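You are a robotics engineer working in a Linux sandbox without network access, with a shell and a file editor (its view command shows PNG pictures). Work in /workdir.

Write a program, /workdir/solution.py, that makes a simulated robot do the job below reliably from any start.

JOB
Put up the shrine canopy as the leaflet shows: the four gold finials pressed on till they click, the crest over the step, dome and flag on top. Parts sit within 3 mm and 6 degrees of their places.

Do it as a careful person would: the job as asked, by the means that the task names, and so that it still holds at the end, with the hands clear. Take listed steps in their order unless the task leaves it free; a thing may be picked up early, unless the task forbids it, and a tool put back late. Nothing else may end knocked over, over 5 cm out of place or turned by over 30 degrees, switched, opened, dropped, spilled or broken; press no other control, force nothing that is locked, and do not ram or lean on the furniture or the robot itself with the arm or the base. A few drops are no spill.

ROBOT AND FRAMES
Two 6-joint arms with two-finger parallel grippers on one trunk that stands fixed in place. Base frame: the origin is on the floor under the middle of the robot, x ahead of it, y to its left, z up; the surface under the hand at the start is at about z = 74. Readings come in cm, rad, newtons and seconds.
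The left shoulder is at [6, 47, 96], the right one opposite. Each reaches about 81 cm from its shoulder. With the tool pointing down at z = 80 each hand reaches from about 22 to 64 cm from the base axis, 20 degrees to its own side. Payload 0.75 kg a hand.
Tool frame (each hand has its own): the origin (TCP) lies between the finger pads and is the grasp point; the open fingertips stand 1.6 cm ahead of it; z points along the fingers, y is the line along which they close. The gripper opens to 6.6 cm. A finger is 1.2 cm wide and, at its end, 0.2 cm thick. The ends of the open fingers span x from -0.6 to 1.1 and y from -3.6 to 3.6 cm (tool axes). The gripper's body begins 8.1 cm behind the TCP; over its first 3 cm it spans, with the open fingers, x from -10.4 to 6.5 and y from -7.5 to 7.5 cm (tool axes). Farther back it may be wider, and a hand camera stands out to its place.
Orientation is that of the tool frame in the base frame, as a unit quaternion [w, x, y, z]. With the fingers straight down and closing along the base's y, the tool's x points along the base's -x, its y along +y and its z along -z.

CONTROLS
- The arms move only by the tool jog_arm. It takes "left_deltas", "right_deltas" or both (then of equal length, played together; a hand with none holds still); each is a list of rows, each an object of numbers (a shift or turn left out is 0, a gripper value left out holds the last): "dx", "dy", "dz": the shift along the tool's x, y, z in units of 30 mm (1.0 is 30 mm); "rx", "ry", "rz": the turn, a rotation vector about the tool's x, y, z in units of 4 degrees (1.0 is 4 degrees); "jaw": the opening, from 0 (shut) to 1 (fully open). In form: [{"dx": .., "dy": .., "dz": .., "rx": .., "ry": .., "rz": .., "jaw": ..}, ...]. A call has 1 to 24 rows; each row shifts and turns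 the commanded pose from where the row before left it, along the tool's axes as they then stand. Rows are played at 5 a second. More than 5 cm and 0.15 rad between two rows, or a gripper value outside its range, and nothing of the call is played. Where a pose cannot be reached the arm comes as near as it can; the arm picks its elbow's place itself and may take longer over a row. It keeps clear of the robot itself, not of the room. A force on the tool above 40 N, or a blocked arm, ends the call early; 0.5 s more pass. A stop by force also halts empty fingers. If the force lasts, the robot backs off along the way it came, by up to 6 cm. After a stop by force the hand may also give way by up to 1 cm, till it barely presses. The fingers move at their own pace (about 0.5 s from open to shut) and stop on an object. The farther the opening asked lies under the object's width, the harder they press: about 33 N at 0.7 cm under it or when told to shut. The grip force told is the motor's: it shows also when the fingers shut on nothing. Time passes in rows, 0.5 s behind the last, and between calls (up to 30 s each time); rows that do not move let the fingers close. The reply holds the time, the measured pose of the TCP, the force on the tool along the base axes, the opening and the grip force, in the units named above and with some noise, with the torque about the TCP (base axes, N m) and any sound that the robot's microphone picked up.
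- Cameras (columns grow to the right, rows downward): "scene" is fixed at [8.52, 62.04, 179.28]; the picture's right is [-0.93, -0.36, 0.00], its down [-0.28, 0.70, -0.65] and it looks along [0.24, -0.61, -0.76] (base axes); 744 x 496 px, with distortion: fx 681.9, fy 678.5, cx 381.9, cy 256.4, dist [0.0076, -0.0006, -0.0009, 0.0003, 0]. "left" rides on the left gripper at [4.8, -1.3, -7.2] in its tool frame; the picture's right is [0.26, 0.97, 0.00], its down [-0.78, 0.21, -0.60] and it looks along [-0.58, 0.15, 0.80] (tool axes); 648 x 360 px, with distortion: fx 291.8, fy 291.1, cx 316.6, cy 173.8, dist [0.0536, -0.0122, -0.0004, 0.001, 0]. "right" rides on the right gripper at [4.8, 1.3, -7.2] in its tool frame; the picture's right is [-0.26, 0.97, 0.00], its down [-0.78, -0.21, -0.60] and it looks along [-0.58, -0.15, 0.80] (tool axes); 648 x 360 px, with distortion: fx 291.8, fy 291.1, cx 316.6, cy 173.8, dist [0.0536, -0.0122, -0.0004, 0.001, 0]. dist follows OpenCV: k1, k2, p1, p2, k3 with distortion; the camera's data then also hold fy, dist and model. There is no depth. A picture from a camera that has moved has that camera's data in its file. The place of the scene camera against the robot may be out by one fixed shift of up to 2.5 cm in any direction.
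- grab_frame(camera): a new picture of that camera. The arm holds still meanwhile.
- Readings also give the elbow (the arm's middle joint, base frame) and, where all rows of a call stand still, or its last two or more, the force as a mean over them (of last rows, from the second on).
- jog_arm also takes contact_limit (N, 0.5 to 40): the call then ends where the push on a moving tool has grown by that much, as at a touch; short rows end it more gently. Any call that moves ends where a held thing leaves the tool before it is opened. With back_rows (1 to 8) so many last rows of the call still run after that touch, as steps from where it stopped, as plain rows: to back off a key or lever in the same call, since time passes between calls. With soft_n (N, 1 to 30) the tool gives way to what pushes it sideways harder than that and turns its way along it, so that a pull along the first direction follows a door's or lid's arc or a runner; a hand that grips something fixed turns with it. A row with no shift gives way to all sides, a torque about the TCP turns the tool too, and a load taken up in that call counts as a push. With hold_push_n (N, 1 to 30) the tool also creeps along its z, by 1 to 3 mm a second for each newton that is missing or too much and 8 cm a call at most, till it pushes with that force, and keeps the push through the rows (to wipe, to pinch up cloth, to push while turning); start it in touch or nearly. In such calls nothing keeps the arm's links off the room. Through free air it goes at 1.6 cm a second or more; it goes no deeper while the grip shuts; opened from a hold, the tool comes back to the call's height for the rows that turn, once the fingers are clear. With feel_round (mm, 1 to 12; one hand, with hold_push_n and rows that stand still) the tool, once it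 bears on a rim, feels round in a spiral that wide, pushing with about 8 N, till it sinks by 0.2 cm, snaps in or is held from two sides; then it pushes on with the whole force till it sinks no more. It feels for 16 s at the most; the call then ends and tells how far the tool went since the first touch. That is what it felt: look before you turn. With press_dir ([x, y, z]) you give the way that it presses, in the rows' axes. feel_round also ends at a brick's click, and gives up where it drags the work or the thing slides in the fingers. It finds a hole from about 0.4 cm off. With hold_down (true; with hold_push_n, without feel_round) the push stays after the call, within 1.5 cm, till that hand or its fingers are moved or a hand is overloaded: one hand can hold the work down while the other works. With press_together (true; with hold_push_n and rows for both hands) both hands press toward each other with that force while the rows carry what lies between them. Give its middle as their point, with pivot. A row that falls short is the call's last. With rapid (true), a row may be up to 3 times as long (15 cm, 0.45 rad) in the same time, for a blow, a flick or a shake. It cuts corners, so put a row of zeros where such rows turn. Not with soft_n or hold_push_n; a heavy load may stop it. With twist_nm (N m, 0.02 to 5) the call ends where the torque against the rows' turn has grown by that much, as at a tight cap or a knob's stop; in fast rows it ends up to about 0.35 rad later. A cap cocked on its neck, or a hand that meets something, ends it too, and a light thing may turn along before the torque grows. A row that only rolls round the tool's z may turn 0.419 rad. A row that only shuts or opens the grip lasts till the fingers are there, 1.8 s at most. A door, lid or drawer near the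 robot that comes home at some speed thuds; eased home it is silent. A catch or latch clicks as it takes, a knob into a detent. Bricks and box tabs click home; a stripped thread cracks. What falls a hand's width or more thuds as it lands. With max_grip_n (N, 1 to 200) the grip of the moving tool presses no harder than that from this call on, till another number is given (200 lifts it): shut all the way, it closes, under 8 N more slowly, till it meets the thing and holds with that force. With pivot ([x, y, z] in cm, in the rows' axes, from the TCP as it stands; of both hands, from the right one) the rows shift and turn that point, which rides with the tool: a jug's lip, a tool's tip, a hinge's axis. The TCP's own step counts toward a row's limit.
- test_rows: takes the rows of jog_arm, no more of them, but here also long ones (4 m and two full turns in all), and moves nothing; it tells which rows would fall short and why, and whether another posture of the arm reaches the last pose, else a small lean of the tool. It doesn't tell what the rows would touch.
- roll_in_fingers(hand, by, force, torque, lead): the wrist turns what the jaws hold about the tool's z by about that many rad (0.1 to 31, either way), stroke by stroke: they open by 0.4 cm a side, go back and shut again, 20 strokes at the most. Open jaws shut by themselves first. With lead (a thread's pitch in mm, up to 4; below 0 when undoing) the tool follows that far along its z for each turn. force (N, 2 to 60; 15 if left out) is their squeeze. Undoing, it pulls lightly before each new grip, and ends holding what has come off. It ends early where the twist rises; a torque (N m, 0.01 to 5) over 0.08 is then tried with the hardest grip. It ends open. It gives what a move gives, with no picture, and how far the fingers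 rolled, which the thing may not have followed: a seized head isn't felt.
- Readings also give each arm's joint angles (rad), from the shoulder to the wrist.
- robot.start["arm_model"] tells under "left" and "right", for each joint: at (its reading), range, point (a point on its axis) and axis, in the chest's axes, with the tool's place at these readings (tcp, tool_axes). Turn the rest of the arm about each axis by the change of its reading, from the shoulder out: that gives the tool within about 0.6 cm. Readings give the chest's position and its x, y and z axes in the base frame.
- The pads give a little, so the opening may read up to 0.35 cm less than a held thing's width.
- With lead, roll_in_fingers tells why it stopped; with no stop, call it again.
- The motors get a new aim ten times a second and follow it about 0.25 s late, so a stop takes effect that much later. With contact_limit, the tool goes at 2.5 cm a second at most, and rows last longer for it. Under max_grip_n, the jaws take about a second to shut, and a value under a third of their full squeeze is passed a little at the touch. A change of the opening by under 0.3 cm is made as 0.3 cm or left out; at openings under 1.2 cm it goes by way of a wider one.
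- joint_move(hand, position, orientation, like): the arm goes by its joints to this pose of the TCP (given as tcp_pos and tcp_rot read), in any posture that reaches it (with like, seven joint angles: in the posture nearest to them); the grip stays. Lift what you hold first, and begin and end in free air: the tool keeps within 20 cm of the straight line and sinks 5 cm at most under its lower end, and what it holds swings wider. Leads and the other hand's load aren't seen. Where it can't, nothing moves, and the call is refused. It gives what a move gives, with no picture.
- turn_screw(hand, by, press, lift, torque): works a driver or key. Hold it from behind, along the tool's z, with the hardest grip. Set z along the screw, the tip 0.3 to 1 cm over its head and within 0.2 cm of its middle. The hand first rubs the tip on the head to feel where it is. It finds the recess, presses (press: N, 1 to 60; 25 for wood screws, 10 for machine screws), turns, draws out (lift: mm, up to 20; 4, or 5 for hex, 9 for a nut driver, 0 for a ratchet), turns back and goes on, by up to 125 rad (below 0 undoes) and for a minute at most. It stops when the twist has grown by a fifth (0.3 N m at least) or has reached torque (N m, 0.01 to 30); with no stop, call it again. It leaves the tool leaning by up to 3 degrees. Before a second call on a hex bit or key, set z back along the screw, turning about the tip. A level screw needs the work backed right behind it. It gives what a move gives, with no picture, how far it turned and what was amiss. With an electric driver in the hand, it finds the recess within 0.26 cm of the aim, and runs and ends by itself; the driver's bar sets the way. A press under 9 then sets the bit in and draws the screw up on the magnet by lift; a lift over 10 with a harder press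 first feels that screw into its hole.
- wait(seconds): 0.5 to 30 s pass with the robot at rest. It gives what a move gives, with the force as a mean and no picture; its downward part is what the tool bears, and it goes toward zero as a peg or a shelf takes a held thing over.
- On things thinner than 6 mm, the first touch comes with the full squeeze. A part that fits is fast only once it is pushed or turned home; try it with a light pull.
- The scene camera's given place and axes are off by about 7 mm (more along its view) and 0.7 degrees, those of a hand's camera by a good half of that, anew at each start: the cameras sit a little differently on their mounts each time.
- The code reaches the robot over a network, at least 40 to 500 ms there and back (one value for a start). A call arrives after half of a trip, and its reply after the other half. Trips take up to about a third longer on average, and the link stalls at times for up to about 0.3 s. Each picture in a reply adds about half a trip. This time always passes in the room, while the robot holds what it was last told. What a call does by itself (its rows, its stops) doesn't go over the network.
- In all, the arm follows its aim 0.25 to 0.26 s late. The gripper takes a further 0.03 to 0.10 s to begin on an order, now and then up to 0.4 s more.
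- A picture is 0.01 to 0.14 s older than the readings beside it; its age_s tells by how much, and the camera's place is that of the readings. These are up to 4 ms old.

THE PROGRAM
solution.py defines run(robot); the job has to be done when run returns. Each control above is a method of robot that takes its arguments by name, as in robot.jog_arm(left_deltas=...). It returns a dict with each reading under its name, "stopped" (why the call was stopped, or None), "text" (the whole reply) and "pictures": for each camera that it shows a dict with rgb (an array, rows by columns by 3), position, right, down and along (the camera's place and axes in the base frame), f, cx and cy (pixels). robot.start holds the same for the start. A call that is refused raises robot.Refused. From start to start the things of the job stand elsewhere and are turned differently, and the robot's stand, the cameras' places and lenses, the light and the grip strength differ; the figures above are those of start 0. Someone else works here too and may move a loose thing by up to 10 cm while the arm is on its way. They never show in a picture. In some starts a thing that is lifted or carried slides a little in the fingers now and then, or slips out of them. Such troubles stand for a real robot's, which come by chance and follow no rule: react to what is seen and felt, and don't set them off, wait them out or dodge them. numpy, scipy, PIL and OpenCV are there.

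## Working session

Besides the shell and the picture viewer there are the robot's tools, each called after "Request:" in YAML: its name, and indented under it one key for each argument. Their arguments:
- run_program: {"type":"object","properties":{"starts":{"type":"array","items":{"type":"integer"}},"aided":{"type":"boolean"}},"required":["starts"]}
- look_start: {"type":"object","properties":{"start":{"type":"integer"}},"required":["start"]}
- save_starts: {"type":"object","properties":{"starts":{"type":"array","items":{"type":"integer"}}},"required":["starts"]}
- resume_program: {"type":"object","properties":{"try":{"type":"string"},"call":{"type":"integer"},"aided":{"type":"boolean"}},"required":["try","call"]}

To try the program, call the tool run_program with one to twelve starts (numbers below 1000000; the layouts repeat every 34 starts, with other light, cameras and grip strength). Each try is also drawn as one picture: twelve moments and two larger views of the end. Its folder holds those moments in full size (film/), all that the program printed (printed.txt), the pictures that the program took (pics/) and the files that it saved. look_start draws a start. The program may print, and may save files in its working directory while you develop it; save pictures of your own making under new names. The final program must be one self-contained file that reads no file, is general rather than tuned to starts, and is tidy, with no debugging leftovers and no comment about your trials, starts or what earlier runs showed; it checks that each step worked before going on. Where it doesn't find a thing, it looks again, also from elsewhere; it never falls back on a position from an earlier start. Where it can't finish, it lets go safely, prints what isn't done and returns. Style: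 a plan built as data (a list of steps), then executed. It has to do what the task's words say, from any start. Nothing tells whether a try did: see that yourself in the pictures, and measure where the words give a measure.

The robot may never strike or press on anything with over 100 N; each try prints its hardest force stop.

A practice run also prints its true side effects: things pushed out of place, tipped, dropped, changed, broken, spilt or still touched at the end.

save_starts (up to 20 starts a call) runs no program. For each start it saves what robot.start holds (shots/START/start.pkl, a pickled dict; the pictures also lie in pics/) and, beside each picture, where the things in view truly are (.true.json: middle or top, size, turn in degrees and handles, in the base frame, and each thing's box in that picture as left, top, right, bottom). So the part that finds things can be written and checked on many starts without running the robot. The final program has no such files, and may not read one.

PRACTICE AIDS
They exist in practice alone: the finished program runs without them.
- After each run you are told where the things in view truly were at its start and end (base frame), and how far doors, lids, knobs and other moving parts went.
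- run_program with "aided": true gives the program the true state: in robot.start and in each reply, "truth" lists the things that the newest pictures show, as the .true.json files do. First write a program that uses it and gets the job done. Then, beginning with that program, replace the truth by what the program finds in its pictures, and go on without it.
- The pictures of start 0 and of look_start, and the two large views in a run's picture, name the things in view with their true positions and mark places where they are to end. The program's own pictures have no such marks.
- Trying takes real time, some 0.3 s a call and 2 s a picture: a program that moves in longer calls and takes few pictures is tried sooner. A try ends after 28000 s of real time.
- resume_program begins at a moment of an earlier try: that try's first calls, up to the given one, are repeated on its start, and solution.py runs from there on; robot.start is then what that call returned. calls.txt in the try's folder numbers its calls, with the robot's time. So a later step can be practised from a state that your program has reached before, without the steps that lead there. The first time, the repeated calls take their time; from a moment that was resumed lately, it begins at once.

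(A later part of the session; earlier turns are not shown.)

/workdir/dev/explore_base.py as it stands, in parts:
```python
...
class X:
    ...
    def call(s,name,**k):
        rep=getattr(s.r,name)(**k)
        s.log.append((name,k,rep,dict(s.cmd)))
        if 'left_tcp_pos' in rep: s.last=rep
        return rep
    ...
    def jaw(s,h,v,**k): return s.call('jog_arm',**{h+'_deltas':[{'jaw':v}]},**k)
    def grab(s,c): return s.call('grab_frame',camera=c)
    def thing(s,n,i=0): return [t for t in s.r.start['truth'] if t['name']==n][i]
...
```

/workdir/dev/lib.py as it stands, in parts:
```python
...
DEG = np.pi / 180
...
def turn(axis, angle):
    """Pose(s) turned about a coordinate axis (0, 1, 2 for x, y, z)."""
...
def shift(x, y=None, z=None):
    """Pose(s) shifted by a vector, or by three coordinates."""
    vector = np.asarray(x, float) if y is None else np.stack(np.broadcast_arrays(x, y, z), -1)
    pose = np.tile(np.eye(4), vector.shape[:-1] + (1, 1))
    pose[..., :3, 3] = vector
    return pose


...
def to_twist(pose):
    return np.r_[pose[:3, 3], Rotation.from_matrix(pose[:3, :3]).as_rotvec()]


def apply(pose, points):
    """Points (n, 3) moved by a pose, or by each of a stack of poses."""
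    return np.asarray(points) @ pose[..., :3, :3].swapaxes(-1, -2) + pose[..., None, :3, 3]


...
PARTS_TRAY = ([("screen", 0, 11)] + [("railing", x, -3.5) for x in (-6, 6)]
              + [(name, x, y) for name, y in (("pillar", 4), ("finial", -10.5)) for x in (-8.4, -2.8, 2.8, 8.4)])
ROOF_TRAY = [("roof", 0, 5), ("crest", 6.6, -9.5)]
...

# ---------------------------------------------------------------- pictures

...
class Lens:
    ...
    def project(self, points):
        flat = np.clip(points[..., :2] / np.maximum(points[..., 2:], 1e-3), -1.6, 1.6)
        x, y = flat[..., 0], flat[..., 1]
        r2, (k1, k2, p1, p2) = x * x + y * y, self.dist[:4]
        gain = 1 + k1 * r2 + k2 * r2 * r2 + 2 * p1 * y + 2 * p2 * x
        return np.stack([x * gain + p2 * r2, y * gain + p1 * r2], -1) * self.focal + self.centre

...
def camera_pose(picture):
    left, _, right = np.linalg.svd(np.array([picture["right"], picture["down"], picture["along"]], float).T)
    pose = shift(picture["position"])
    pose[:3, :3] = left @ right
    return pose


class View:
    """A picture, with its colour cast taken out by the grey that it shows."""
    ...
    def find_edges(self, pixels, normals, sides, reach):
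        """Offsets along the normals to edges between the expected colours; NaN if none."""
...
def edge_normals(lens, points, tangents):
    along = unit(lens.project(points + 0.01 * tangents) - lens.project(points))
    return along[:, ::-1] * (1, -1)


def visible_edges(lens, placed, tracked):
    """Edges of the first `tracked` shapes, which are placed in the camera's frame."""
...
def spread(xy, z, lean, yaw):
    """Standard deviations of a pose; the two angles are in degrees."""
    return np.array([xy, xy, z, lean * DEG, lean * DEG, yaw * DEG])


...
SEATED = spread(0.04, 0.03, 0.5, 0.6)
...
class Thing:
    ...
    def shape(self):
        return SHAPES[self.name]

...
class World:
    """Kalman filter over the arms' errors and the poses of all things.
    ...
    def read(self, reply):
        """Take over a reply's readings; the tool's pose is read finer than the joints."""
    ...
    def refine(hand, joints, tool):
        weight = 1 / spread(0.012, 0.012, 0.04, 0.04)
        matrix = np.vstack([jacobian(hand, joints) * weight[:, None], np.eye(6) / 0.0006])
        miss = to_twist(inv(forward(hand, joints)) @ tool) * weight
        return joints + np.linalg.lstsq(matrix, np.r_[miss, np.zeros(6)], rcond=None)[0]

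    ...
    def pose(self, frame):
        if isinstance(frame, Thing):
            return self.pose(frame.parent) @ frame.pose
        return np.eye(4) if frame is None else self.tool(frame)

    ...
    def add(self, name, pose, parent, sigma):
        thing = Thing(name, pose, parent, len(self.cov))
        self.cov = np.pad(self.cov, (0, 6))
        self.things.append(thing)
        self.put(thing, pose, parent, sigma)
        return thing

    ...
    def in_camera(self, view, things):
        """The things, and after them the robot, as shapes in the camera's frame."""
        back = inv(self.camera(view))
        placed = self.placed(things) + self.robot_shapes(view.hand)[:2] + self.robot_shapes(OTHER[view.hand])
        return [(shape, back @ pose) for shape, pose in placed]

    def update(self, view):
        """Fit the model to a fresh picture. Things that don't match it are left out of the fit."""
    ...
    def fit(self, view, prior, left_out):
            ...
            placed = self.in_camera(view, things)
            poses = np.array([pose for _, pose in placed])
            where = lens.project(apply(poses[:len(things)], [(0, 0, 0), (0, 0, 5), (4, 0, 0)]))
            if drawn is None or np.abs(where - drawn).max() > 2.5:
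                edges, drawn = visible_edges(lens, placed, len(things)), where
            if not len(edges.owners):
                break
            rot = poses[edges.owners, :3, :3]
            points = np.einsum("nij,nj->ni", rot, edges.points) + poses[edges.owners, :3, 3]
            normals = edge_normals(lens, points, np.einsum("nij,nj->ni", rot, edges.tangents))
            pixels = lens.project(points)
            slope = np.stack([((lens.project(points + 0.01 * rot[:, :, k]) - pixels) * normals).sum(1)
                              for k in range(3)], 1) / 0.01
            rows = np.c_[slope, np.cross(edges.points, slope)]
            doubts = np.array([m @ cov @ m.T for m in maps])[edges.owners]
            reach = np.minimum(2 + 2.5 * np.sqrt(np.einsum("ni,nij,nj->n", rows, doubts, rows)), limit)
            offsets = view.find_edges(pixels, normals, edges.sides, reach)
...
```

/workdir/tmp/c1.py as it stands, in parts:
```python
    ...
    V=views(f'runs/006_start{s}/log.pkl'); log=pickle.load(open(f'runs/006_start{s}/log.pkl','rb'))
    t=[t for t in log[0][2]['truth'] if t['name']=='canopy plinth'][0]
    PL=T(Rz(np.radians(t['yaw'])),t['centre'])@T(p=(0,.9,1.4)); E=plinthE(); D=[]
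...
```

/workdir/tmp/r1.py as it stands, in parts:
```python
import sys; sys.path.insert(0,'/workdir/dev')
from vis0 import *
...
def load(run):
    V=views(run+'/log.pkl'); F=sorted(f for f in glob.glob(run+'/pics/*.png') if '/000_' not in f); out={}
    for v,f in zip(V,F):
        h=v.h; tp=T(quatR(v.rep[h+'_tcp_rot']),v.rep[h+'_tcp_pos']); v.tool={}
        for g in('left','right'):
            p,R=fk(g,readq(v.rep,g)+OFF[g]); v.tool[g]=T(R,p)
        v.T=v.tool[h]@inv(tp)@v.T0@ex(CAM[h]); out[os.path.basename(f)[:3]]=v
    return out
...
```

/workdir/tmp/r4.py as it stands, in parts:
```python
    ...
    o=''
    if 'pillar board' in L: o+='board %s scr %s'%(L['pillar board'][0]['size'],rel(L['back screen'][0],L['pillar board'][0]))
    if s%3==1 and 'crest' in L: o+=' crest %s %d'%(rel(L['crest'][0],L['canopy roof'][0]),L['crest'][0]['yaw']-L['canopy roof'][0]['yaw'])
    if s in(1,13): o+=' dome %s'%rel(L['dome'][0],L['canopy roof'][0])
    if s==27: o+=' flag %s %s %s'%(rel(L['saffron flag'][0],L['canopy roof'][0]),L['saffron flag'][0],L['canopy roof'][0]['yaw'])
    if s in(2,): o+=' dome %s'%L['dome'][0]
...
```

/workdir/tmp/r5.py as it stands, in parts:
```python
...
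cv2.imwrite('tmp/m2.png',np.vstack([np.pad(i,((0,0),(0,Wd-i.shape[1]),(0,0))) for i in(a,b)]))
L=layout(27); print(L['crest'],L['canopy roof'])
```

```bash
cd /workdir && cat > dev/off.py <<'E'
"""offline helpers (not part of the solution)"""
import sys,pickle,glob,os,time; sys.path.insert(0,'/workdir/dev')
from lib import *
np.set_printoptions(precision=2,suppress=True,linewidth=200)
def add_truth(W,truth,sig=1.):
    t={}
    for x in truth: t.setdefault(x['name'],x)
    P=lambda x,dy,z:shift(x['centre'][0],x['centre'][1],z)@turn(2,x['yaw']*DEG)@shift(0,dy,0)
    s=spread(.3*sig,.03,.1,1.*sig)
    W.add('plinth',P(t['canopy plinth'],.9,74),None,s)
    a=W.add('tray',P(t['back screen'],-11,74),None,s)
    for n,x,y in PARTS_TRAY: W.add(n,shift(x,y,2),a,SEATED)
    a=W.add('tray',P(t['canopy roof'],-5,74),None,s)
    for n,x,y in ROOF_TRAY: W.add(n,shift(x,y,2),a,SEATED)
    d=t.get('dome')
    if d and d['tilt']<5: W.add('dome',P(d,0,d['foot_top_z'][0]+1.2),None,s)
    d=t.get('saffron flag')
    if d and d['tilt']>80: W.add('flag',P(d,0,74.45)@turn(0,d['tilt']*DEG)@shift(-1.35,0,-2.05),None,spread(.4,.1,5,5))
def pics(run):
    log=pickle.load(open(run+'/log.pkl','rb')); F=sorted(f for f in glob.glob(run+'/pics/*.png') if '/000_' not in f); last=log[0][2]; i=0
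    for n,k,rep,*c in log:
        if 'left_tcp_pos' in rep: last=rep
        if n=='grab_frame': yield os.path.basename(F[i])[:-4],k['camera'],last,rep['pictures'][k['camera']]; i+=1
def view_of(W,h,rep,pic):
    W.read(rep); W.joints[h]=W.refine(h,W.joints[h],camera_pose(pic)@inv(W.lens[h].mount))
    return View(h,W.lens[h],pic['rgb'],W.joints[h])
def overlay(W,v,sc=2,robot=False,things=None,title=''):
    things=W.things if things is None else things
    placed=W.in_camera(v,things); im=cv2.resize(np.clip(v.image,0,255).astype(np.uint8)[...,::-1],None,fx=sc,fy=sc,interpolation=cv2.INTER_CUBIC)
    px=lambda p:tuple(np.round(((p+.5)*sc-.5)*16).astype(int))
    if things:
        e=visible_edges(v.lens,placed,len(things))
        if len(e.owners):
            poses=np.array([p for _,p in placed]); rot=poses[e.owners,:3,:3]
            P=np.einsum('nij,nj->ni',rot,e.points)+poses[e.owners,:3,3]; n=edge_normals(v.lens,P,np.einsum('nij,nj->ni',rot,e.tangents)); u=v.lens.project(P)
            o=v.find_edges(u,n,e.sides,np.full(len(u),2.5))
            for a,b in zip(u,o): cv2.circle(im,px(a),int(8*sc),(255,0,255) if not np.isfinite(b) else (255,255,0) if abs(b)<.6 else (255,0,0),-1,cv2.LINE_AA,4)
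    if robot:
        for s,p in placed[len(things):]:
            for q in s.pieces:
                P=apply(p,np.vstack([q.lower,q.upper])); k=len(q.lower)
                for i,j in [(i,(i+1)%k) for i in range(k)]+[(k+i,k+(i+1)%k) for i in range(k)]+[(i,k+i) for i in range(k)]:
                    L=P[i]+np.linspace(0,1,12)[:,None]*(P[j]-P[i]); L=L[L[:,2]>.8]
                    if len(L)>1: cv2.polylines(im,[((v.lens.project(L)+.5)*sc).astype(np.int32)],False,(0,255,0),1)
    im=im[::-1,::-1].copy(); cv2.putText(im,title,(5,18),0,.6,(255,0,255),2); return im
def sheet(ims,cols,out='/workdir/tmp/m1.png'):
    ims=list(ims); H=max(i.shape[0] for i in ims); Wd=max(i.shape[1] for i in ims)
    ims=[np.pad(i,((0,H-i.shape[0]),(0,Wd-i.shape[1]),(0,0))) for i in ims]
    while len(ims)%cols: ims.append(np.zeros_like(ims[0]))
    cv2.imwrite(out,np.vstack([np.hstack(ims[i:i+cols]) for i in range(0,len(ims),cols)]))
def cal18(W):
    W.errors['left'][0]=np.radians([-.2,.5,-.5,-.4,2.2,-2.9]); W.errors['right'][0]=np.radians([.4,.6,-1.1,-1.3,1.5,2.2])
    W.errors['left'][1]=np.r_[-.36,.3,.45,np.radians([-.28,-.05,.17])]; W.errors['right'][1]=np.r_[-.02,-.2,-.44,np.radians([-.22,-.31,-.12])]
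    for k in(0,18): W.cov[k:k+12,k:k+12]*=.05
def errs(W): return ' | '.join('%s %s %s'%(np.degrees(e[0]).round(1),e[1,:3].round(2),np.degrees(e[1,3:]).round(1)) for e in W.errors.values())
E
cat > tmp/t1.py <<'E'
import sys; sys.path.insert(0,'/workdir/dev')
from off import *
run='runs/014_start18'; start=pickle.load(open(run+'/log.pkl','rb'))[0][2]
W=World(start); cal18(W); add_truth(W,start['truth']); ims={}
for name,h,rep,pic in pics(run):
    v=view_of(W,h,rep,pic); t=time.time(); W.update(v)
    print(name,'%.2fs'%(time.time()-t),' '.join('%s %d/%d'%(t.name[:4],*t.seen) for t in W.things if t.seen[1]))
    ims[name[:3]]=overlay(W,v,1.25,True,title=name)
print(errs(W))
for t in W.things: print(t.name,t.pose[:3,3],np.degrees(to_twist(t.pose)[3:]))
sheet([ims[k] for k in('008','021','033','040','052','069')],2)
E
python3 tmp/t1.py
```

```text
008_left 0.12s tray 31/35 scre 29/32 rail 65/97 pill 49/98 pill 56/102 pill 63/114 fini 29/36 fini 15/16 fini 13/13 fini 1/1
014_left 0.04s tray 2/6 scre 27/35 pill 61/82 pill 36/43 pill 31/38
021_left 0.17s tray 6/21 scre 31/38 rail 20/21 rail 0/1 pill 55/127 pill 78/137 pill 42/72
025_left 0.07s plin 67/77 tray 30/30 scre 51/62 rail 26/26 pill 63/72 pill 42/57 pill 40/65 pill 16/22
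027_left 0.06s plin 46/48 tray 39/39 scre 47/48 rail 3/3 rail 32/32 pill 20/28 pill 23/32 pill 29/37 pill 2/5
033_right 0.15s plin 74/151 tray 9/10 scre 20/28 pill 7/11 pill 31/46 pill 47/65 pill 45/69 tray 26/27 roof 56/60 dome 26/77
040_right 0.04s plin 1/7 tray 19/19 roof 94/132 flag 17/23
046_right 0.08s plin 212/269 tray 44/47 scre 28/34 pill 21/27 tray 12/12 flag 44/59
050_right 0.04s plin 82/96 tray 64/65 roof 190/199 cres 37/38
052_right 0.02s plin 31/43 tray 9/9 roof 29/34 flag 49/74
055_right 0.02s tray 18/18 scre 1/1 tray 11/11 roof 24/24 flag 16/22
060_right 0.03s tray 4/4 scre 27/30 rail 1/1 pill 14/19 pill 11/16 pill 14/24 pill 19/34 fini 1/1
064_right 0.02s scre 0/4 pill 27/27 pill 17/20 pill 1/3 pill 10/10
069_right 0.03s tray 8/10 scre 29/31 rail 9/11 pill 33/46 pill 13/22 pill 23/32 pill 32/36
075_right 0.02s tray 9/11 scre 29/29 rail 8/12 pill 37/43 pill 8/17 pill 20/28 pill 33/35 fini 1/2
078_right 0.02s tray 9/10 scre 25/28 rail 7/10 pill 15/19 pill 5/9 pill 24/30 pill 31/35
081_right 0.02s tray 4/4 scre 21/22 rail 4/5 pill 4/7 pill 1/6 pill 12/16 pill 17/22
103_right 0.05s tray 32/38 scre 44/54 rail 14/33 rail 22/27 pill 38/48 pill 52/69 pill 73/93 pill 61/90 fini 10/16 fini 3/8
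107_right 0.03s tray 27/32 scre 42/51 rail 11/32 rail 19/20 pill 34/46 pill 53/65 pill 71/90 pill 57/84 fini 13/17 fini 0/5
[ 0.   0.4 -0.5 -0.2  2.3 -2.6] [-0.2   0.24  0.46] [-0.4 -0.2  0.1] | [ 0.7  0.6 -1.1 -1.5  1.6  2.2] [-0.08 -0.29 -0.43] [-0.3 -0.3 -0.1]
plinth [43.95  2.99 73.99] [  0.04  -0.02 -86.77]
tray [42.06 32.36 74.01] [ -0.13  -0.08 -86.59]
screen [ 0.02 10.97  1.92] [-0.27 -0.12  0.03]
railing [-6.01 -3.46  1.97] [-0.21 -0.22  0.26]
railing [ 6.02 -3.47  1.99] [ 0.57  0.29 -0.15]
pillar [-8.4   3.97  2.08] [-0.22 -0.21  0.24]
pillar [-2.85  4.    2.08] [-0.11  0.23  0.1 ]
pillar [2.73 3.99 2.08] [-0.12  0.16 -0.01]
pillar [8.46 3.97 2.05] [-0.56 -0.69 -0.1 ]
finial [ -8.41 -10.47   1.99] [-0.34 -0.03  0.01]
finial [ -2.83 -10.46   1.99] [-0.13 -0.08 -0.02]
finial [  2.76 -10.44   1.99] [0.05 0.04 0.01]
finial [  8.4 -10.5   2. ] [-0.  0.  0.]
tray [ 44.98 -27.2   74.  ] [  0.08  -0.04 -87.2 ]
roof [-0.01  4.98  2.03] [0.08 0.02 0.03]
crest [ 6.6  -9.51  2.  ] [-0.1   0.02 -0.04]
dome [ 33.47 -11.88  75.23] [  0.04   0.01 -86.62]
flag [ 53.79 -10.53  74.76] [78.83 67.18 59.67]
```

View /workdir/tmp/m1.png

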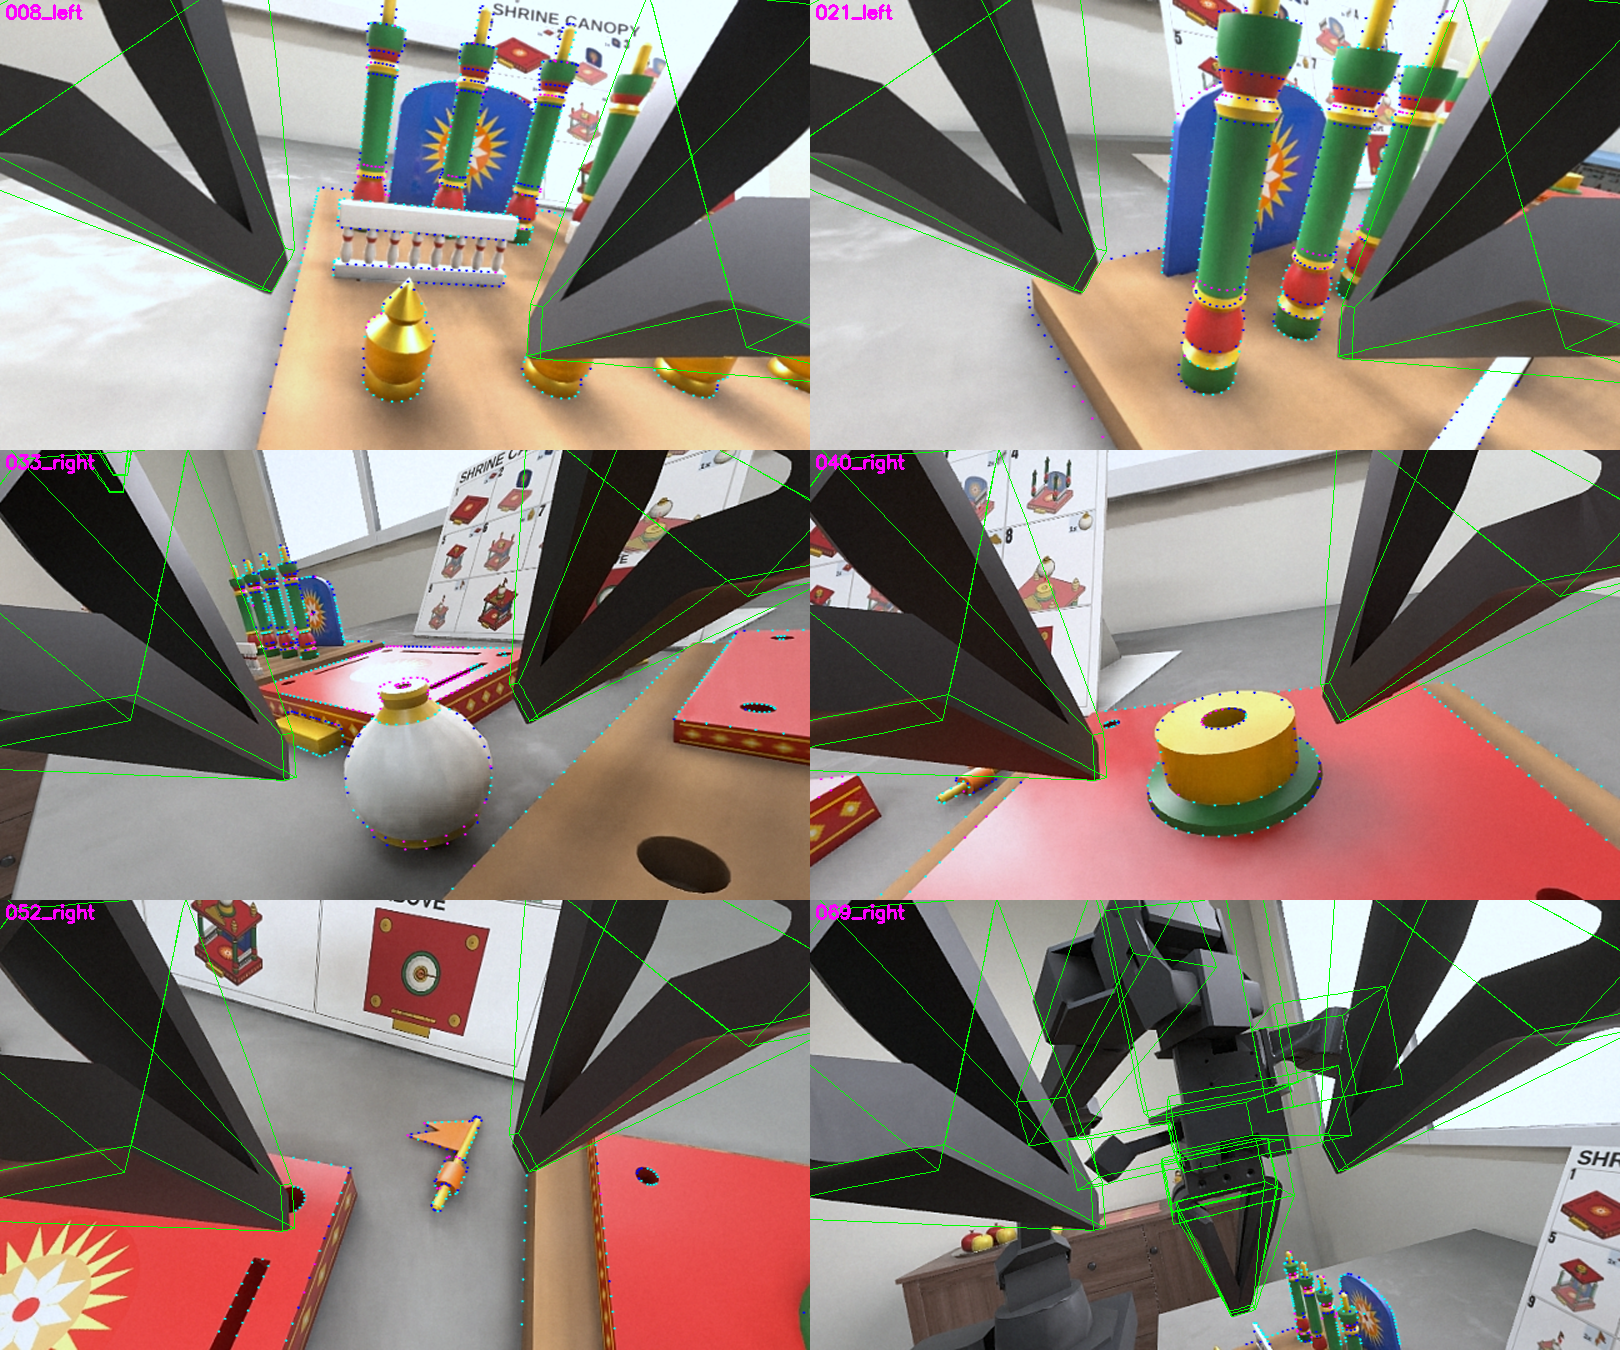

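```bash
cd /workdir && ls -la . src dev tmp && cat src/00_head.py src/10_maths.py src/20_shapes.py
```

```text
.:
total 52
drwxr-xr-x  9 agent agent 4096 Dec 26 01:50 .
drwxr-xr-x 22 root  root  4096 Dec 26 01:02 ..
drwxr-xr-x  2 agent agent 4096 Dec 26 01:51 dev
drwxr-xr-x  2 agent agent 4096 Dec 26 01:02 pics
drwxr-xr-x 18 agent agent 4096 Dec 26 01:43 runs
drwxr-xr-x 36 agent agent 4096 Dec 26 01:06 shots
-rw-r--r--  1 agent agent 9414 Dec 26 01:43 solution.py
drwxr-xr-x  2 agent agent 4096 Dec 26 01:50 src
drwxr-xr-x  3 agent agent 4096 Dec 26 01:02 start0
drwxr-xr-x  2 agent agent 4096 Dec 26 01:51 tmp

dev:
total 92
drwxr-xr-x 2 agent agent  4096 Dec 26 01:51 .
drwxr-xr-x 9 agent agent  4096 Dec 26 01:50 ..
-rwxr-xr-x 1 agent agent   175 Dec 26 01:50 build.sh
-rwxr-xr-x 1 agent agent   720 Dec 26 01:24 crop.py
-rw-r--r-- 1 agent agent  1515 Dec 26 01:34 e18.py
-rw-r--r-- 1 agent agent  4797 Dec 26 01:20 explore_base.py
-rw-r--r-- 1 agent agent  1587 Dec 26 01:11 kin.py
-rw-r--r-- 1 agent agent   326 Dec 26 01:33 lay.py
-rw-r--r-- 1 agent agent 35444 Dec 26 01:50 lib.py
-rwxr-xr-x 1 agent agent   780 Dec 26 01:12 mont.py
-rw-r--r-- 1 agent agent  3698 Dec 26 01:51 off.py
-rw-r--r-- 1 agent agent   917 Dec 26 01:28 plot.py
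-rw-r--r-- 1 agent agent  5570 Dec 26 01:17 vis0.py

src:
total 52
drwxr-xr-x 2 agent agent  4096 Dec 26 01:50 .
drwxr-xr-x 9 agent agent  4096 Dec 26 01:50 ..
-rw-r--r-- 1 agent agent   826 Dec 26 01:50 00_head.py
-rw-r--r-- 1 agent agent  3997 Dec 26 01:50 10_maths.py
-rw-r--r-- 1 agent agent  8694 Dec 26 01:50 20_shapes.py
-rw-r--r-- 1 agent agent 10618 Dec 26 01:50 30_vision.py
-rw-r--r-- 1 agent agent 11309 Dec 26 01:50 40_world.py

tmp:
total 19848
drwxr-xr-x 2 agent agent    4096 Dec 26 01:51 .
drwxr-xr-x 9 agent agent    4096 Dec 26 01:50 ..
-rw-r--r-- 1 agent agent  633420 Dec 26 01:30 a.png
-rw-r--r-- 1 agent agent     898 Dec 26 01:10 an1.py
-rw-r--r-- 1 agent agent     970 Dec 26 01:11 an2.py
-rw-r--r-- 1 agent agent 3990248 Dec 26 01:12 b.png
-rw-r--r-- 1 agent agent  113247 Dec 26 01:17 c1.pkl
-rw-r--r-- 1 agent agent     816 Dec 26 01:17 c1.py
-rw-r--r-- 1 agent agent    2037 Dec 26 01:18 c2.py
-rw-r--r-- 1 agent agent    1470 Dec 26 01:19 f1.py
-rw-r--r-- 1 agent agent    1113 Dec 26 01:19 f2.py
-rw-r--r-- 1 agent agent     616 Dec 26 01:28 f3.py
-rw-r--r-- 1 agent agent     788 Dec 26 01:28 f4.py
-rw-r--r-- 1 agent agent     741 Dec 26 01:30 f5.py
-rw-r--r-- 1 agent agent     553 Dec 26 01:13 g1.py
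-rw-r--r-- 1 agent agent    2390 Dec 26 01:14 g2.pkl
-rw-r--r-- 1 agent agent    1779 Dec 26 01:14 g2.py
-rw-r--r-- 1 agent agent    1515 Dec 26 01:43 go.py
-rw-r--r-- 1 agent agent     778 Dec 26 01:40 h1.py
-rw-r--r-- 1 agent agent 2071900 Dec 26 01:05 m0.png
-rw-r--r-- 1 agent agent 3089356 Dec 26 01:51 m1.png
-rw-r--r-- 1 agent agent 1136885 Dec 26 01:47 m2.png
-rw-r--r-- 1 agent agent 2157969 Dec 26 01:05 m3.png
-rw-r--r-- 1 agent agent 2134199 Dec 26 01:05 m4.png
-rw-r--r-- 1 agent agent     446 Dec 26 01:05 mont.py
-rw-r--r-- 1 agent agent     488 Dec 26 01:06 mont2.py
-rw-r--r-- 1 agent agent 2500431 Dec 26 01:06 n0.png
-rw-r--r-- 1 agent agent 2378366 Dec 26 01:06 n1.png
-rw-r--r-- 1 agent agent    2258 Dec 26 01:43 r1.py
-rw-r--r-- 1 agent agent    1366 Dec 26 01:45 r2.py
-rw-r--r-- 1 agent agent     742 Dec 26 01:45 r3.py
-rw-r--r-- 1 agent agent    1451 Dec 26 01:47 r4.py
-rw-r--r-- 1 agent agent     773 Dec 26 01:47 r5.py
-rw-r--r-- 1 agent agent     612 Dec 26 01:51 t1.py
"""Put up the shrine canopy with two arms and their hand cameras.

The program keeps a model of the table: every part as a few convex pieces, and a
Kalman filter over their poses and the errors of both arms, fed by the edges in each
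picture. Grasps, hand-overs and paths are planned in that model. The job itself is the
list PLAN at the end of the file. Lengths are in cm, angles in rad unless noted.
"""
from dataclasses import dataclass
from itertools import product

import cv2
import numpy as np
from numpy.linalg import inv, norm
from scipy.spatial.transform import Rotation

cv2.setNumThreads(1)
RNG = np.random.default_rng(0)
DEG = np.pi / 180
TABLE = 74.0
HANDS = ("left", "right")
OTHER = {"left": "right", "right": "left"}


class Trouble(Exception):
    """A step did not go as planned; it may be tried again."""


# ---------------------------------------------------------------- poses and kinematics

def turn(axis, angle):
    """Pose(s) turned about a coordinate axis (0, 1, 2 for x, y, z)."""
    angle = np.asarray(angle, float)
    i, j = (axis + 1) % 3, (axis + 2) % 3
    pose = np.tile(np.eye(4), angle.shape + (1, 1))
    pose[..., i, i] = pose[..., j, j] = np.cos(angle)
    pose[..., j, i] = np.sin(angle)
    pose[..., i, j] = -np.sin(angle)
    return pose


def shift(x, y=None, z=None):
    """Pose(s) shifted by a vector, or by three coordinates."""
    vector = np.asarray(x, float) if y is None else np.stack(np.broadcast_arrays(x, y, z), -1)
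    pose = np.tile(np.eye(4), vector.shape[:-1] + (1, 1))
    pose[..., :3, 3] = vector
    return pose


def from_twist(twist):
    pose = shift(twist[:3])
    pose[:3, :3] = Rotation.from_rotvec(twist[3:]).as_matrix()
    return pose


def to_twist(pose):
    return np.r_[pose[:3, 3], Rotation.from_matrix(pose[:3, :3]).as_rotvec()]


def apply(pose, points):
    """Points (n, 3) moved by a pose, or by each of a stack of poses."""
    return np.asarray(points) @ pose[..., :3, :3].swapaxes(-1, -2) + pose[..., None, :3, 3]


def adjoint(pose):
    """Maps a twist in the pose's own frame to the same twist in the outer frame."""
    rot, out = pose[:3, :3], np.zeros((6, 6))
    out[:3, :3] = out[3:, 3:] = rot
    out[:3, 3:] = np.cross(pose[:3, 3], rot.T).T
    return out


def unit(vector):
    return vector / (norm(vector, axis=-1, keepdims=True) + 1e-12)


def wrap(angle):
    return (angle + np.pi) % (2 * np.pi) - np.pi


def heading(vector):
    return np.arctan2(vector[..., 1], vector[..., 0])


def lean_of(pose):
    return np.arccos(np.clip(pose[..., 2, 2], -1, 1))


SHOULDER = {"left": np.array([6.0, 47.0, 96.0]), "right": np.array([6.0, -47.0, 96.0])}
MIRROR = {"left": np.array([-1, 1, 1, -1, 1, -1]), "right": np.ones(6)}
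JOINT_AXES = (2, 1, 1, 2, 1, 2)
UPPER_ARM, FOREARM, HAND_LENGTH = np.array([5.955, 0.0, 30.0]), 30.0, 19.974
JOINT_LOW = np.array([-3.05, -1.81, 0.2, -3.05, -1.83, -3.05])
JOINT_HIGH = np.array([3.05, 1.22, 3.1, 3.05, 2.19, 3.05])


def links(hand, joints):
    """Frames of the six joints, and last that of the tool, for joint angles (..., 6)."""
    joints = np.asarray(joints) * MIRROR[hand]
    steps = (SHOULDER[hand], (0, 0, 0), UPPER_ARM, (0, 0, FOREARM), (0, 0, 0), (0, 0, 0))
    frames, frame = [], np.eye(4)
    for k, (step, axis) in enumerate(zip(steps, JOINT_AXES)):
        frame = frame @ shift(step) @ turn(axis, joints[..., k])
        frames.append(frame)
    return frames + [frame @ shift(0, 0, HAND_LENGTH)]


def forward(hand, joints):
    return links(hand, joints)[-1]


def jacobian(hand, joints):
    """Twist of the tool, in its own frame, for each joint's turn."""
    frames = links(hand, joints)
    back = inv(frames[-1])
    columns = [adjoint(back @ frame)[:, 3 + axis] for frame, axis in zip(frames, JOINT_AXES)]
    return np.array(columns).T * MIRROR[hand]


def inverse(hand, tool, flip=False):
    """Joint angles (elbow up) for tool poses, and the reach that is left to the wrist."""
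    wrist = tool[..., :3, 3] - HAND_LENGTH * tool[..., :3, 2] - SHOULDER[hand]
    upper, crook = norm(UPPER_ARM), np.arctan2(UPPER_ARM[0], UPPER_ARM[2])
    span = norm(wrist, axis=-1)
    bend = np.arccos(np.clip((span ** 2 - upper ** 2 - FOREARM ** 2) / (2 * upper * FOREARM), -1, 1))
    waist = heading(wrist)
    pitch = (np.arctan2(norm(wrist[..., :2], axis=-1), wrist[..., 2]) - crook
             - np.arctan2(FOREARM * np.sin(bend), upper + FOREARM * np.cos(bend)))
    rest = turn(1, -pitch - bend - crook) @ turn(2, -waist) @ tool
    roll, nod = heading(rest[..., :3, 2]), lean_of(rest)
    spin = np.arctan2(rest[..., 2, 1], -rest[..., 2, 0])
    half = np.where(flip, np.pi, 0.0)
    joints = [waist, pitch, bend + crook, wrap(roll + half), np.where(flip, -nod, nod), wrap(spin + half)]
    return np.stack(joints, -1) * MIRROR[hand], upper + FOREARM - span


# ---------------------------------------------------------------- shapes of the things

ANY, RED, ORANGE, YELLOW, GREEN, BLUE, WOOD, WHITE, DARK, ROBOT = range(10)
SIDES = 20


@dataclass
class Piece:
    """A convex piece between two polygons.

    Its kind tells which edges show: all ("flat"), rims and outline ("round"), only the
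    upper polygon ("print", which has no bulk) or none ("blank").
    """
    lower: np.ndarray
    upper: np.ndarray
    colour: int
    kind: str = "flat"


def ring(radius, z, x=0.0, y=0.0):
    angle = np.arange(SIDES) * 2 * np.pi / SIDES
    return np.c_[x + 1.005 * radius * np.cos(angle), y + 1.005 * radius * np.sin(angle), np.full(SIDES, z)]


def square(x0, x1, y0, y1, z):
    return np.array([(x0, y0, z), (x1, y0, z), (x1, y1, z), (x0, y1, z)], float)


def box(x0, x1, y0, y1, z0, z1, colour, kind="flat"):
    return [Piece(square(x0, x1, y0, y1, z0), square(x0, x1, y0, y1, z1), colour, kind)]


def lathe(start, *steps):
    """Turned body from a start (radius, z) and steps (radius, z, colour)."""
    points = [start] + [step[:2] for step in steps]
    return [Piece(ring(*a), ring(*b), step[2], "round")
            for a, b, step in zip(points, points[1:], steps) if b[1] > a[1]]


def plate(outline, colour, half=0.3, kind="flat"):
    """Upright plate with a convex outline of (x, z) points."""
    faces = [np.array([(x, y, z) for x, z in outline], float) for y in (half, -half)]
    return [Piece(*faces, colour, kind)]


def mirrored(half):
    return list(half) + [(-x, z) for x, z in reversed(half) if x]


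def spot(x, y, z, radius, colour=DARK):
    return [Piece(ring(radius, z, x, y), ring(radius, z + 0.004, x, y), colour, "print")]


def slot(x, y, z, length, width):
    return box(x - length / 2, x + length / 2, y - width / 2, y + width / 2, z, z + 0.004, DARK, "print")


def moved(pieces, pose):
    return [Piece(apply(pose, p.lower), apply(pose, p.upper), p.colour, p.kind) for p in pieces]


class Shape:
    """Pieces made ready for ray casts, distance tests and edge tracking."""

    def __init__(self, pieces):
        self.pieces = pieces
        self.corners = np.vstack([np.vstack([p.lower, p.upper]) for p in pieces])
        self.colours = np.array([p.colour for p in pieces])
        self.solid = np.array([p.kind != "print" for p in pieces])
        self.planes = np.zeros((len(pieces), SIDES + 2, 4))
        self.balls = np.zeros((len(pieces), 4))
        marks = [np.zeros((0, 9))]
        for k, piece in enumerate(pieces):
            a, b = piece.lower, piece.upper
            n, middle = len(a), (a.mean(0) + b.mean(0)) / 2
            along_a, along_b = np.roll(a, -1, 0) - a, np.roll(b, -1, 0) - b
            caps = [np.cross(c, np.roll(c, -1, 0)).sum(0) for c in (a, b)]
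            normals = unit(np.vstack([np.cross(along_a + along_b, b - a), caps]))
            anchors = np.vstack([a, a[0], b[0]])
            normals *= np.sign(((anchors - middle) * normals).sum(1))[:, None]
            planes = np.c_[normals, (normals * anchors).sum(1)]
            self.planes[k] = planes[np.minimum(np.arange(SIDES + 2), n + 1)]
            self.balls[k] = *middle, norm(np.vstack([a, b]) - middle, axis=1).max()
            edges = [(b[i], along_b[i], i, n + 1, 0) for i in range(n) if piece.kind != "blank"]
            if piece.kind in ("flat", "round"):
                edges += [(a[i], along_a[i], i, n, 0) for i in range(n)]
                edges += [(a[i], b[i] - a[i], i, (i - 1) % n, piece.kind == "round") for i in range(n)]
            for start, along, one, two, smooth in edges:
                count = int(np.clip(norm(along) / 0.4, 1, 30))
                points = start + np.outer((np.arange(count) + 0.5) / count, along)
                rest = [*unit(along), k * (SIDES + 2) + one, k * (SIDES + 2) + two, smooth]
                marks.append(np.c_[points, np.tile(rest, (count, 1))])
        marks = np.vstack(marks)
        self.points, self.tangents = marks[:, :3], marks[:, 3:6]
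        self.faces, self.smooth = marks[:, 6:8].astype(int), marks[:, 8] > 0
        self.middle = (self.corners.min(0) + self.corners.max(0)) / 2
        self.radius = norm(self.corners - self.middle, axis=1).max()


# Parts have their origin where they seat, x to the right, y to the back and z up.
CORNERS = [(-7.4, 5.9), (7.4, 5.9), (-7.4, -5.9), (7.4, -5.9)]
TRAY_TOP, PLINTH_TOP, PILLAR_TOP, ROOF_TOP, HUB_TOP, DOME_TOP = 2.0, 2.8, 12.0, 1.0, 3.4, 5.0
UPRIGHT = turn(0, 90 * DEG)
LEAFLET_FACE = turn(0, 62 * DEG)

SHAPES = {name: Shape(pieces) for name, pieces in {
    "plinth": box(-9.5, 9.5, -8, 8, 0, PLINTH_TOP - 0.01, ANY)
    + box(-9.5, 9.5, -8, 8, PLINTH_TOP - 0.01, PLINTH_TOP, RED)
    + box(-3.5, 3.5, -9.8, -8, 0, 1.4, YELLOW)
    + [p for x, y in CORNERS for p in spot(x, y, PLINTH_TOP, 0.64)]
    + slot(0, 5.9, PLINTH_TOP, 10.08, 0.68)
    + slot(-7.4, 0, PLINTH_TOP, 0.68, 6.48) + slot(7.4, 0, PLINTH_TOP, 0.68, 6.48)
    + [Piece(ring(3.2, PLINTH_TOP), ring(3.2, PLINTH_TOP + 0.004), ANY, "blank")],
    "roof": box(-9.5, 9.5, -8, 8, 0, ROOF_TOP - 0.01, ANY)
    + box(-9.5, 9.5, -8, 8, ROOF_TOP - 0.01, ROOF_TOP, RED)
    + lathe((3.3, ROOF_TOP), (3.3, 1.3, GREEN), (2.5, 1.5, GREEN), (2.5, HUB_TOP, YELLOW))
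    + [p for x, y in CORNERS for p in spot(x, y, ROOF_TOP, 0.44)]
    + slot(0, -6.8, ROOF_TOP, 4.08, 0.68) + spot(0, 0, HUB_TOP, 0.84),
    "screen": plate(mirrored([(6, 0)] + [(6 * np.cos(a), 8.2 + 2.6 * np.sin(a))
                                         for a in np.arange(5) * 18 * DEG] + [(0, 10.8)]), BLUE)
    + plate(mirrored([(5, -1.4), (5, 0)]), BLUE)
    + [Piece(*(apply(shift(0, y, 5.4) @ UPRIGHT, ring(3.9, 0)) for y in (-0.3, -0.304)), ANY, "blank")]
    + moved(spot(0, 0, 0.305, 0.48, RED), shift(0, 0, 5.4) @ UPRIGHT),
    "railing": plate(mirrored([(4.4, 2.6), (4.4, 3.8)]), WHITE) + plate(mirrored([(4.4, 0), (4.4, 0.8)]), WHITE)
    + plate(mirrored([(3.2, -1.4), (3.2, 0)]), WHITE) + plate(mirrored([(4.15, 0.8), (4.15, 2.6)]), ANY, 0.25, "blank"),
    "crest": plate(mirrored([(4.2, 0), (4.2, 1.0), (3.2, 2.0), (2.2, 2.1)]), YELLOW)
    + plate(mirrored([(2.2, 2.1), (1.3, 3.3), (0, 4.2)]), YELLOW) + plate(mirrored([(2, -1), (2, 0)]), YELLOW),
    "pillar": lathe((0.45, -1.4), (0.6, -1.25, GREEN), (0.6, 0, GREEN), (1.1, 0, GREEN), (1.1, 1.2, GREEN),
                    (0.85, 1.55, YELLOW), (1.1, 1.95, YELLOW), (1.05, 2.7, RED), (0.75, 3.55, RED),
                    (0.95, 3.9, YELLOW), (0.84, 4.25, YELLOW), (0.82, 9.5, GREEN), (0.97, 9.8, YELLOW),
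                    (0.75, 10.1, YELLOW), (0.9, 10.7, RED), (1.1, 11.3, GREEN), (1.1, PILLAR_TOP, GREEN),
                    (0.4, PILLAR_TOP, YELLOW), (0.4, 14.0, YELLOW), (0.22, 14.2, YELLOW)),
    "finial": lathe((0.95, 0), *[(r, z, YELLOW) for r, z in (
        (0.95, 0.3), (0.75, 0.45), (1.05, 0.9), (1.05, 1.75), (0.45, 2.3), (0.65, 2.5), (0.05, 3.4))]),
    "dome": lathe((0.65, -1.2), (0.8, -1.05, YELLOW), (0.8, 0, YELLOW), (2.3, 0, YELLOW), (2.3, 0.3, YELLOW),
                  (2.65, 0.9, WHITE), (2.72, 1.7, WHITE), (2.5, 2.6, WHITE), (1.9, 3.4, WHITE), (1.2, 4.0, WHITE),
                  (0.75, 4.4, YELLOW), (0.9, 4.75, YELLOW), (0.9, DOME_TOP, YELLOW)) + spot(0, 0, DOME_TOP, 0.3),
    "flag": lathe((0.26, -1.4), (0.26, 0, YELLOW), (0.65, 0, ORANGE), (0.65, 1.6, ORANGE),
                  (0.26, 1.6, YELLOW), (0.26, 5.5, YELLOW))
    + plate([(0.2, 2.5), (3.3, 2.4), (1.9, 3.5), (0.2, 3.9)], ORANGE, 0.06)
    + plate([(0.2, 3.9), (1.9, 3.5), (2.8, 3.75), (0.2, 5.2)], ORANGE, 0.06),
    "tray": box(-12, 12, -14, 14, 0, TRAY_TOP, WOOD),
    "leaflet": moved(box(-21, 21, 0, 32, -0.3, 0, WHITE, "blank")
                     + box(8.6, 16.4, 2.1, 8.8, 0, 0.01, RED, "print"), LEAFLET_FACE),
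}.items()}

# Where the parts come in the two trays, relative to the tray's top.
PARTS_TRAY = ([("screen", 0, 11)] + [("railing", x, -3.5) for x in (-6, 6)]
              + [(name, x, y) for name, y in (("pillar", 4), ("finial", -10.5)) for x in (-8.4, -2.8, 2.8, 8.4)])
ROOF_TRAY = [("roof", 0, 5), ("crest", 6.6, -9.5)]

# The gripper in the tool frame; the finger is the one at +y, with the jaws shut.
FINGER = ([Piece(square(-0.65, 0.7, 0, 0.3, 1.65), square(-3.3, 2.4, 0.1, 2.7, -4.5), ROBOT, "blank")]
          + box(-3.3, 2.7, 0.1, 2.7, -7.3, -4.5, ROBOT, "blank"))
FINGERS = [Shape(FINGER), Shape(moved(FINGER, np.diag([1.0, -1.0, 1.0, 1.0])))]
PALM = Shape(box(-4.3, 1.9, -7.5, 7.5, -9.9, -7.3, ROBOT, "blank") + box(-10.4, -4.3, -2.3, 2.3, -14, -8.8, ROBOT, "blank")
             + box(-4.5, 3.0, -3.0, 3.0, -22.5, -9.9, ROBOT, "blank") + box(1.9, 6.5, -2.6, 2.6, -9.3, -7.0, ROBOT, "blank"))
ARM = Shape(box(-2.6, 2.6, -2.6, 2.6, -FOREARM, 0, ROBOT, "blank"))
```

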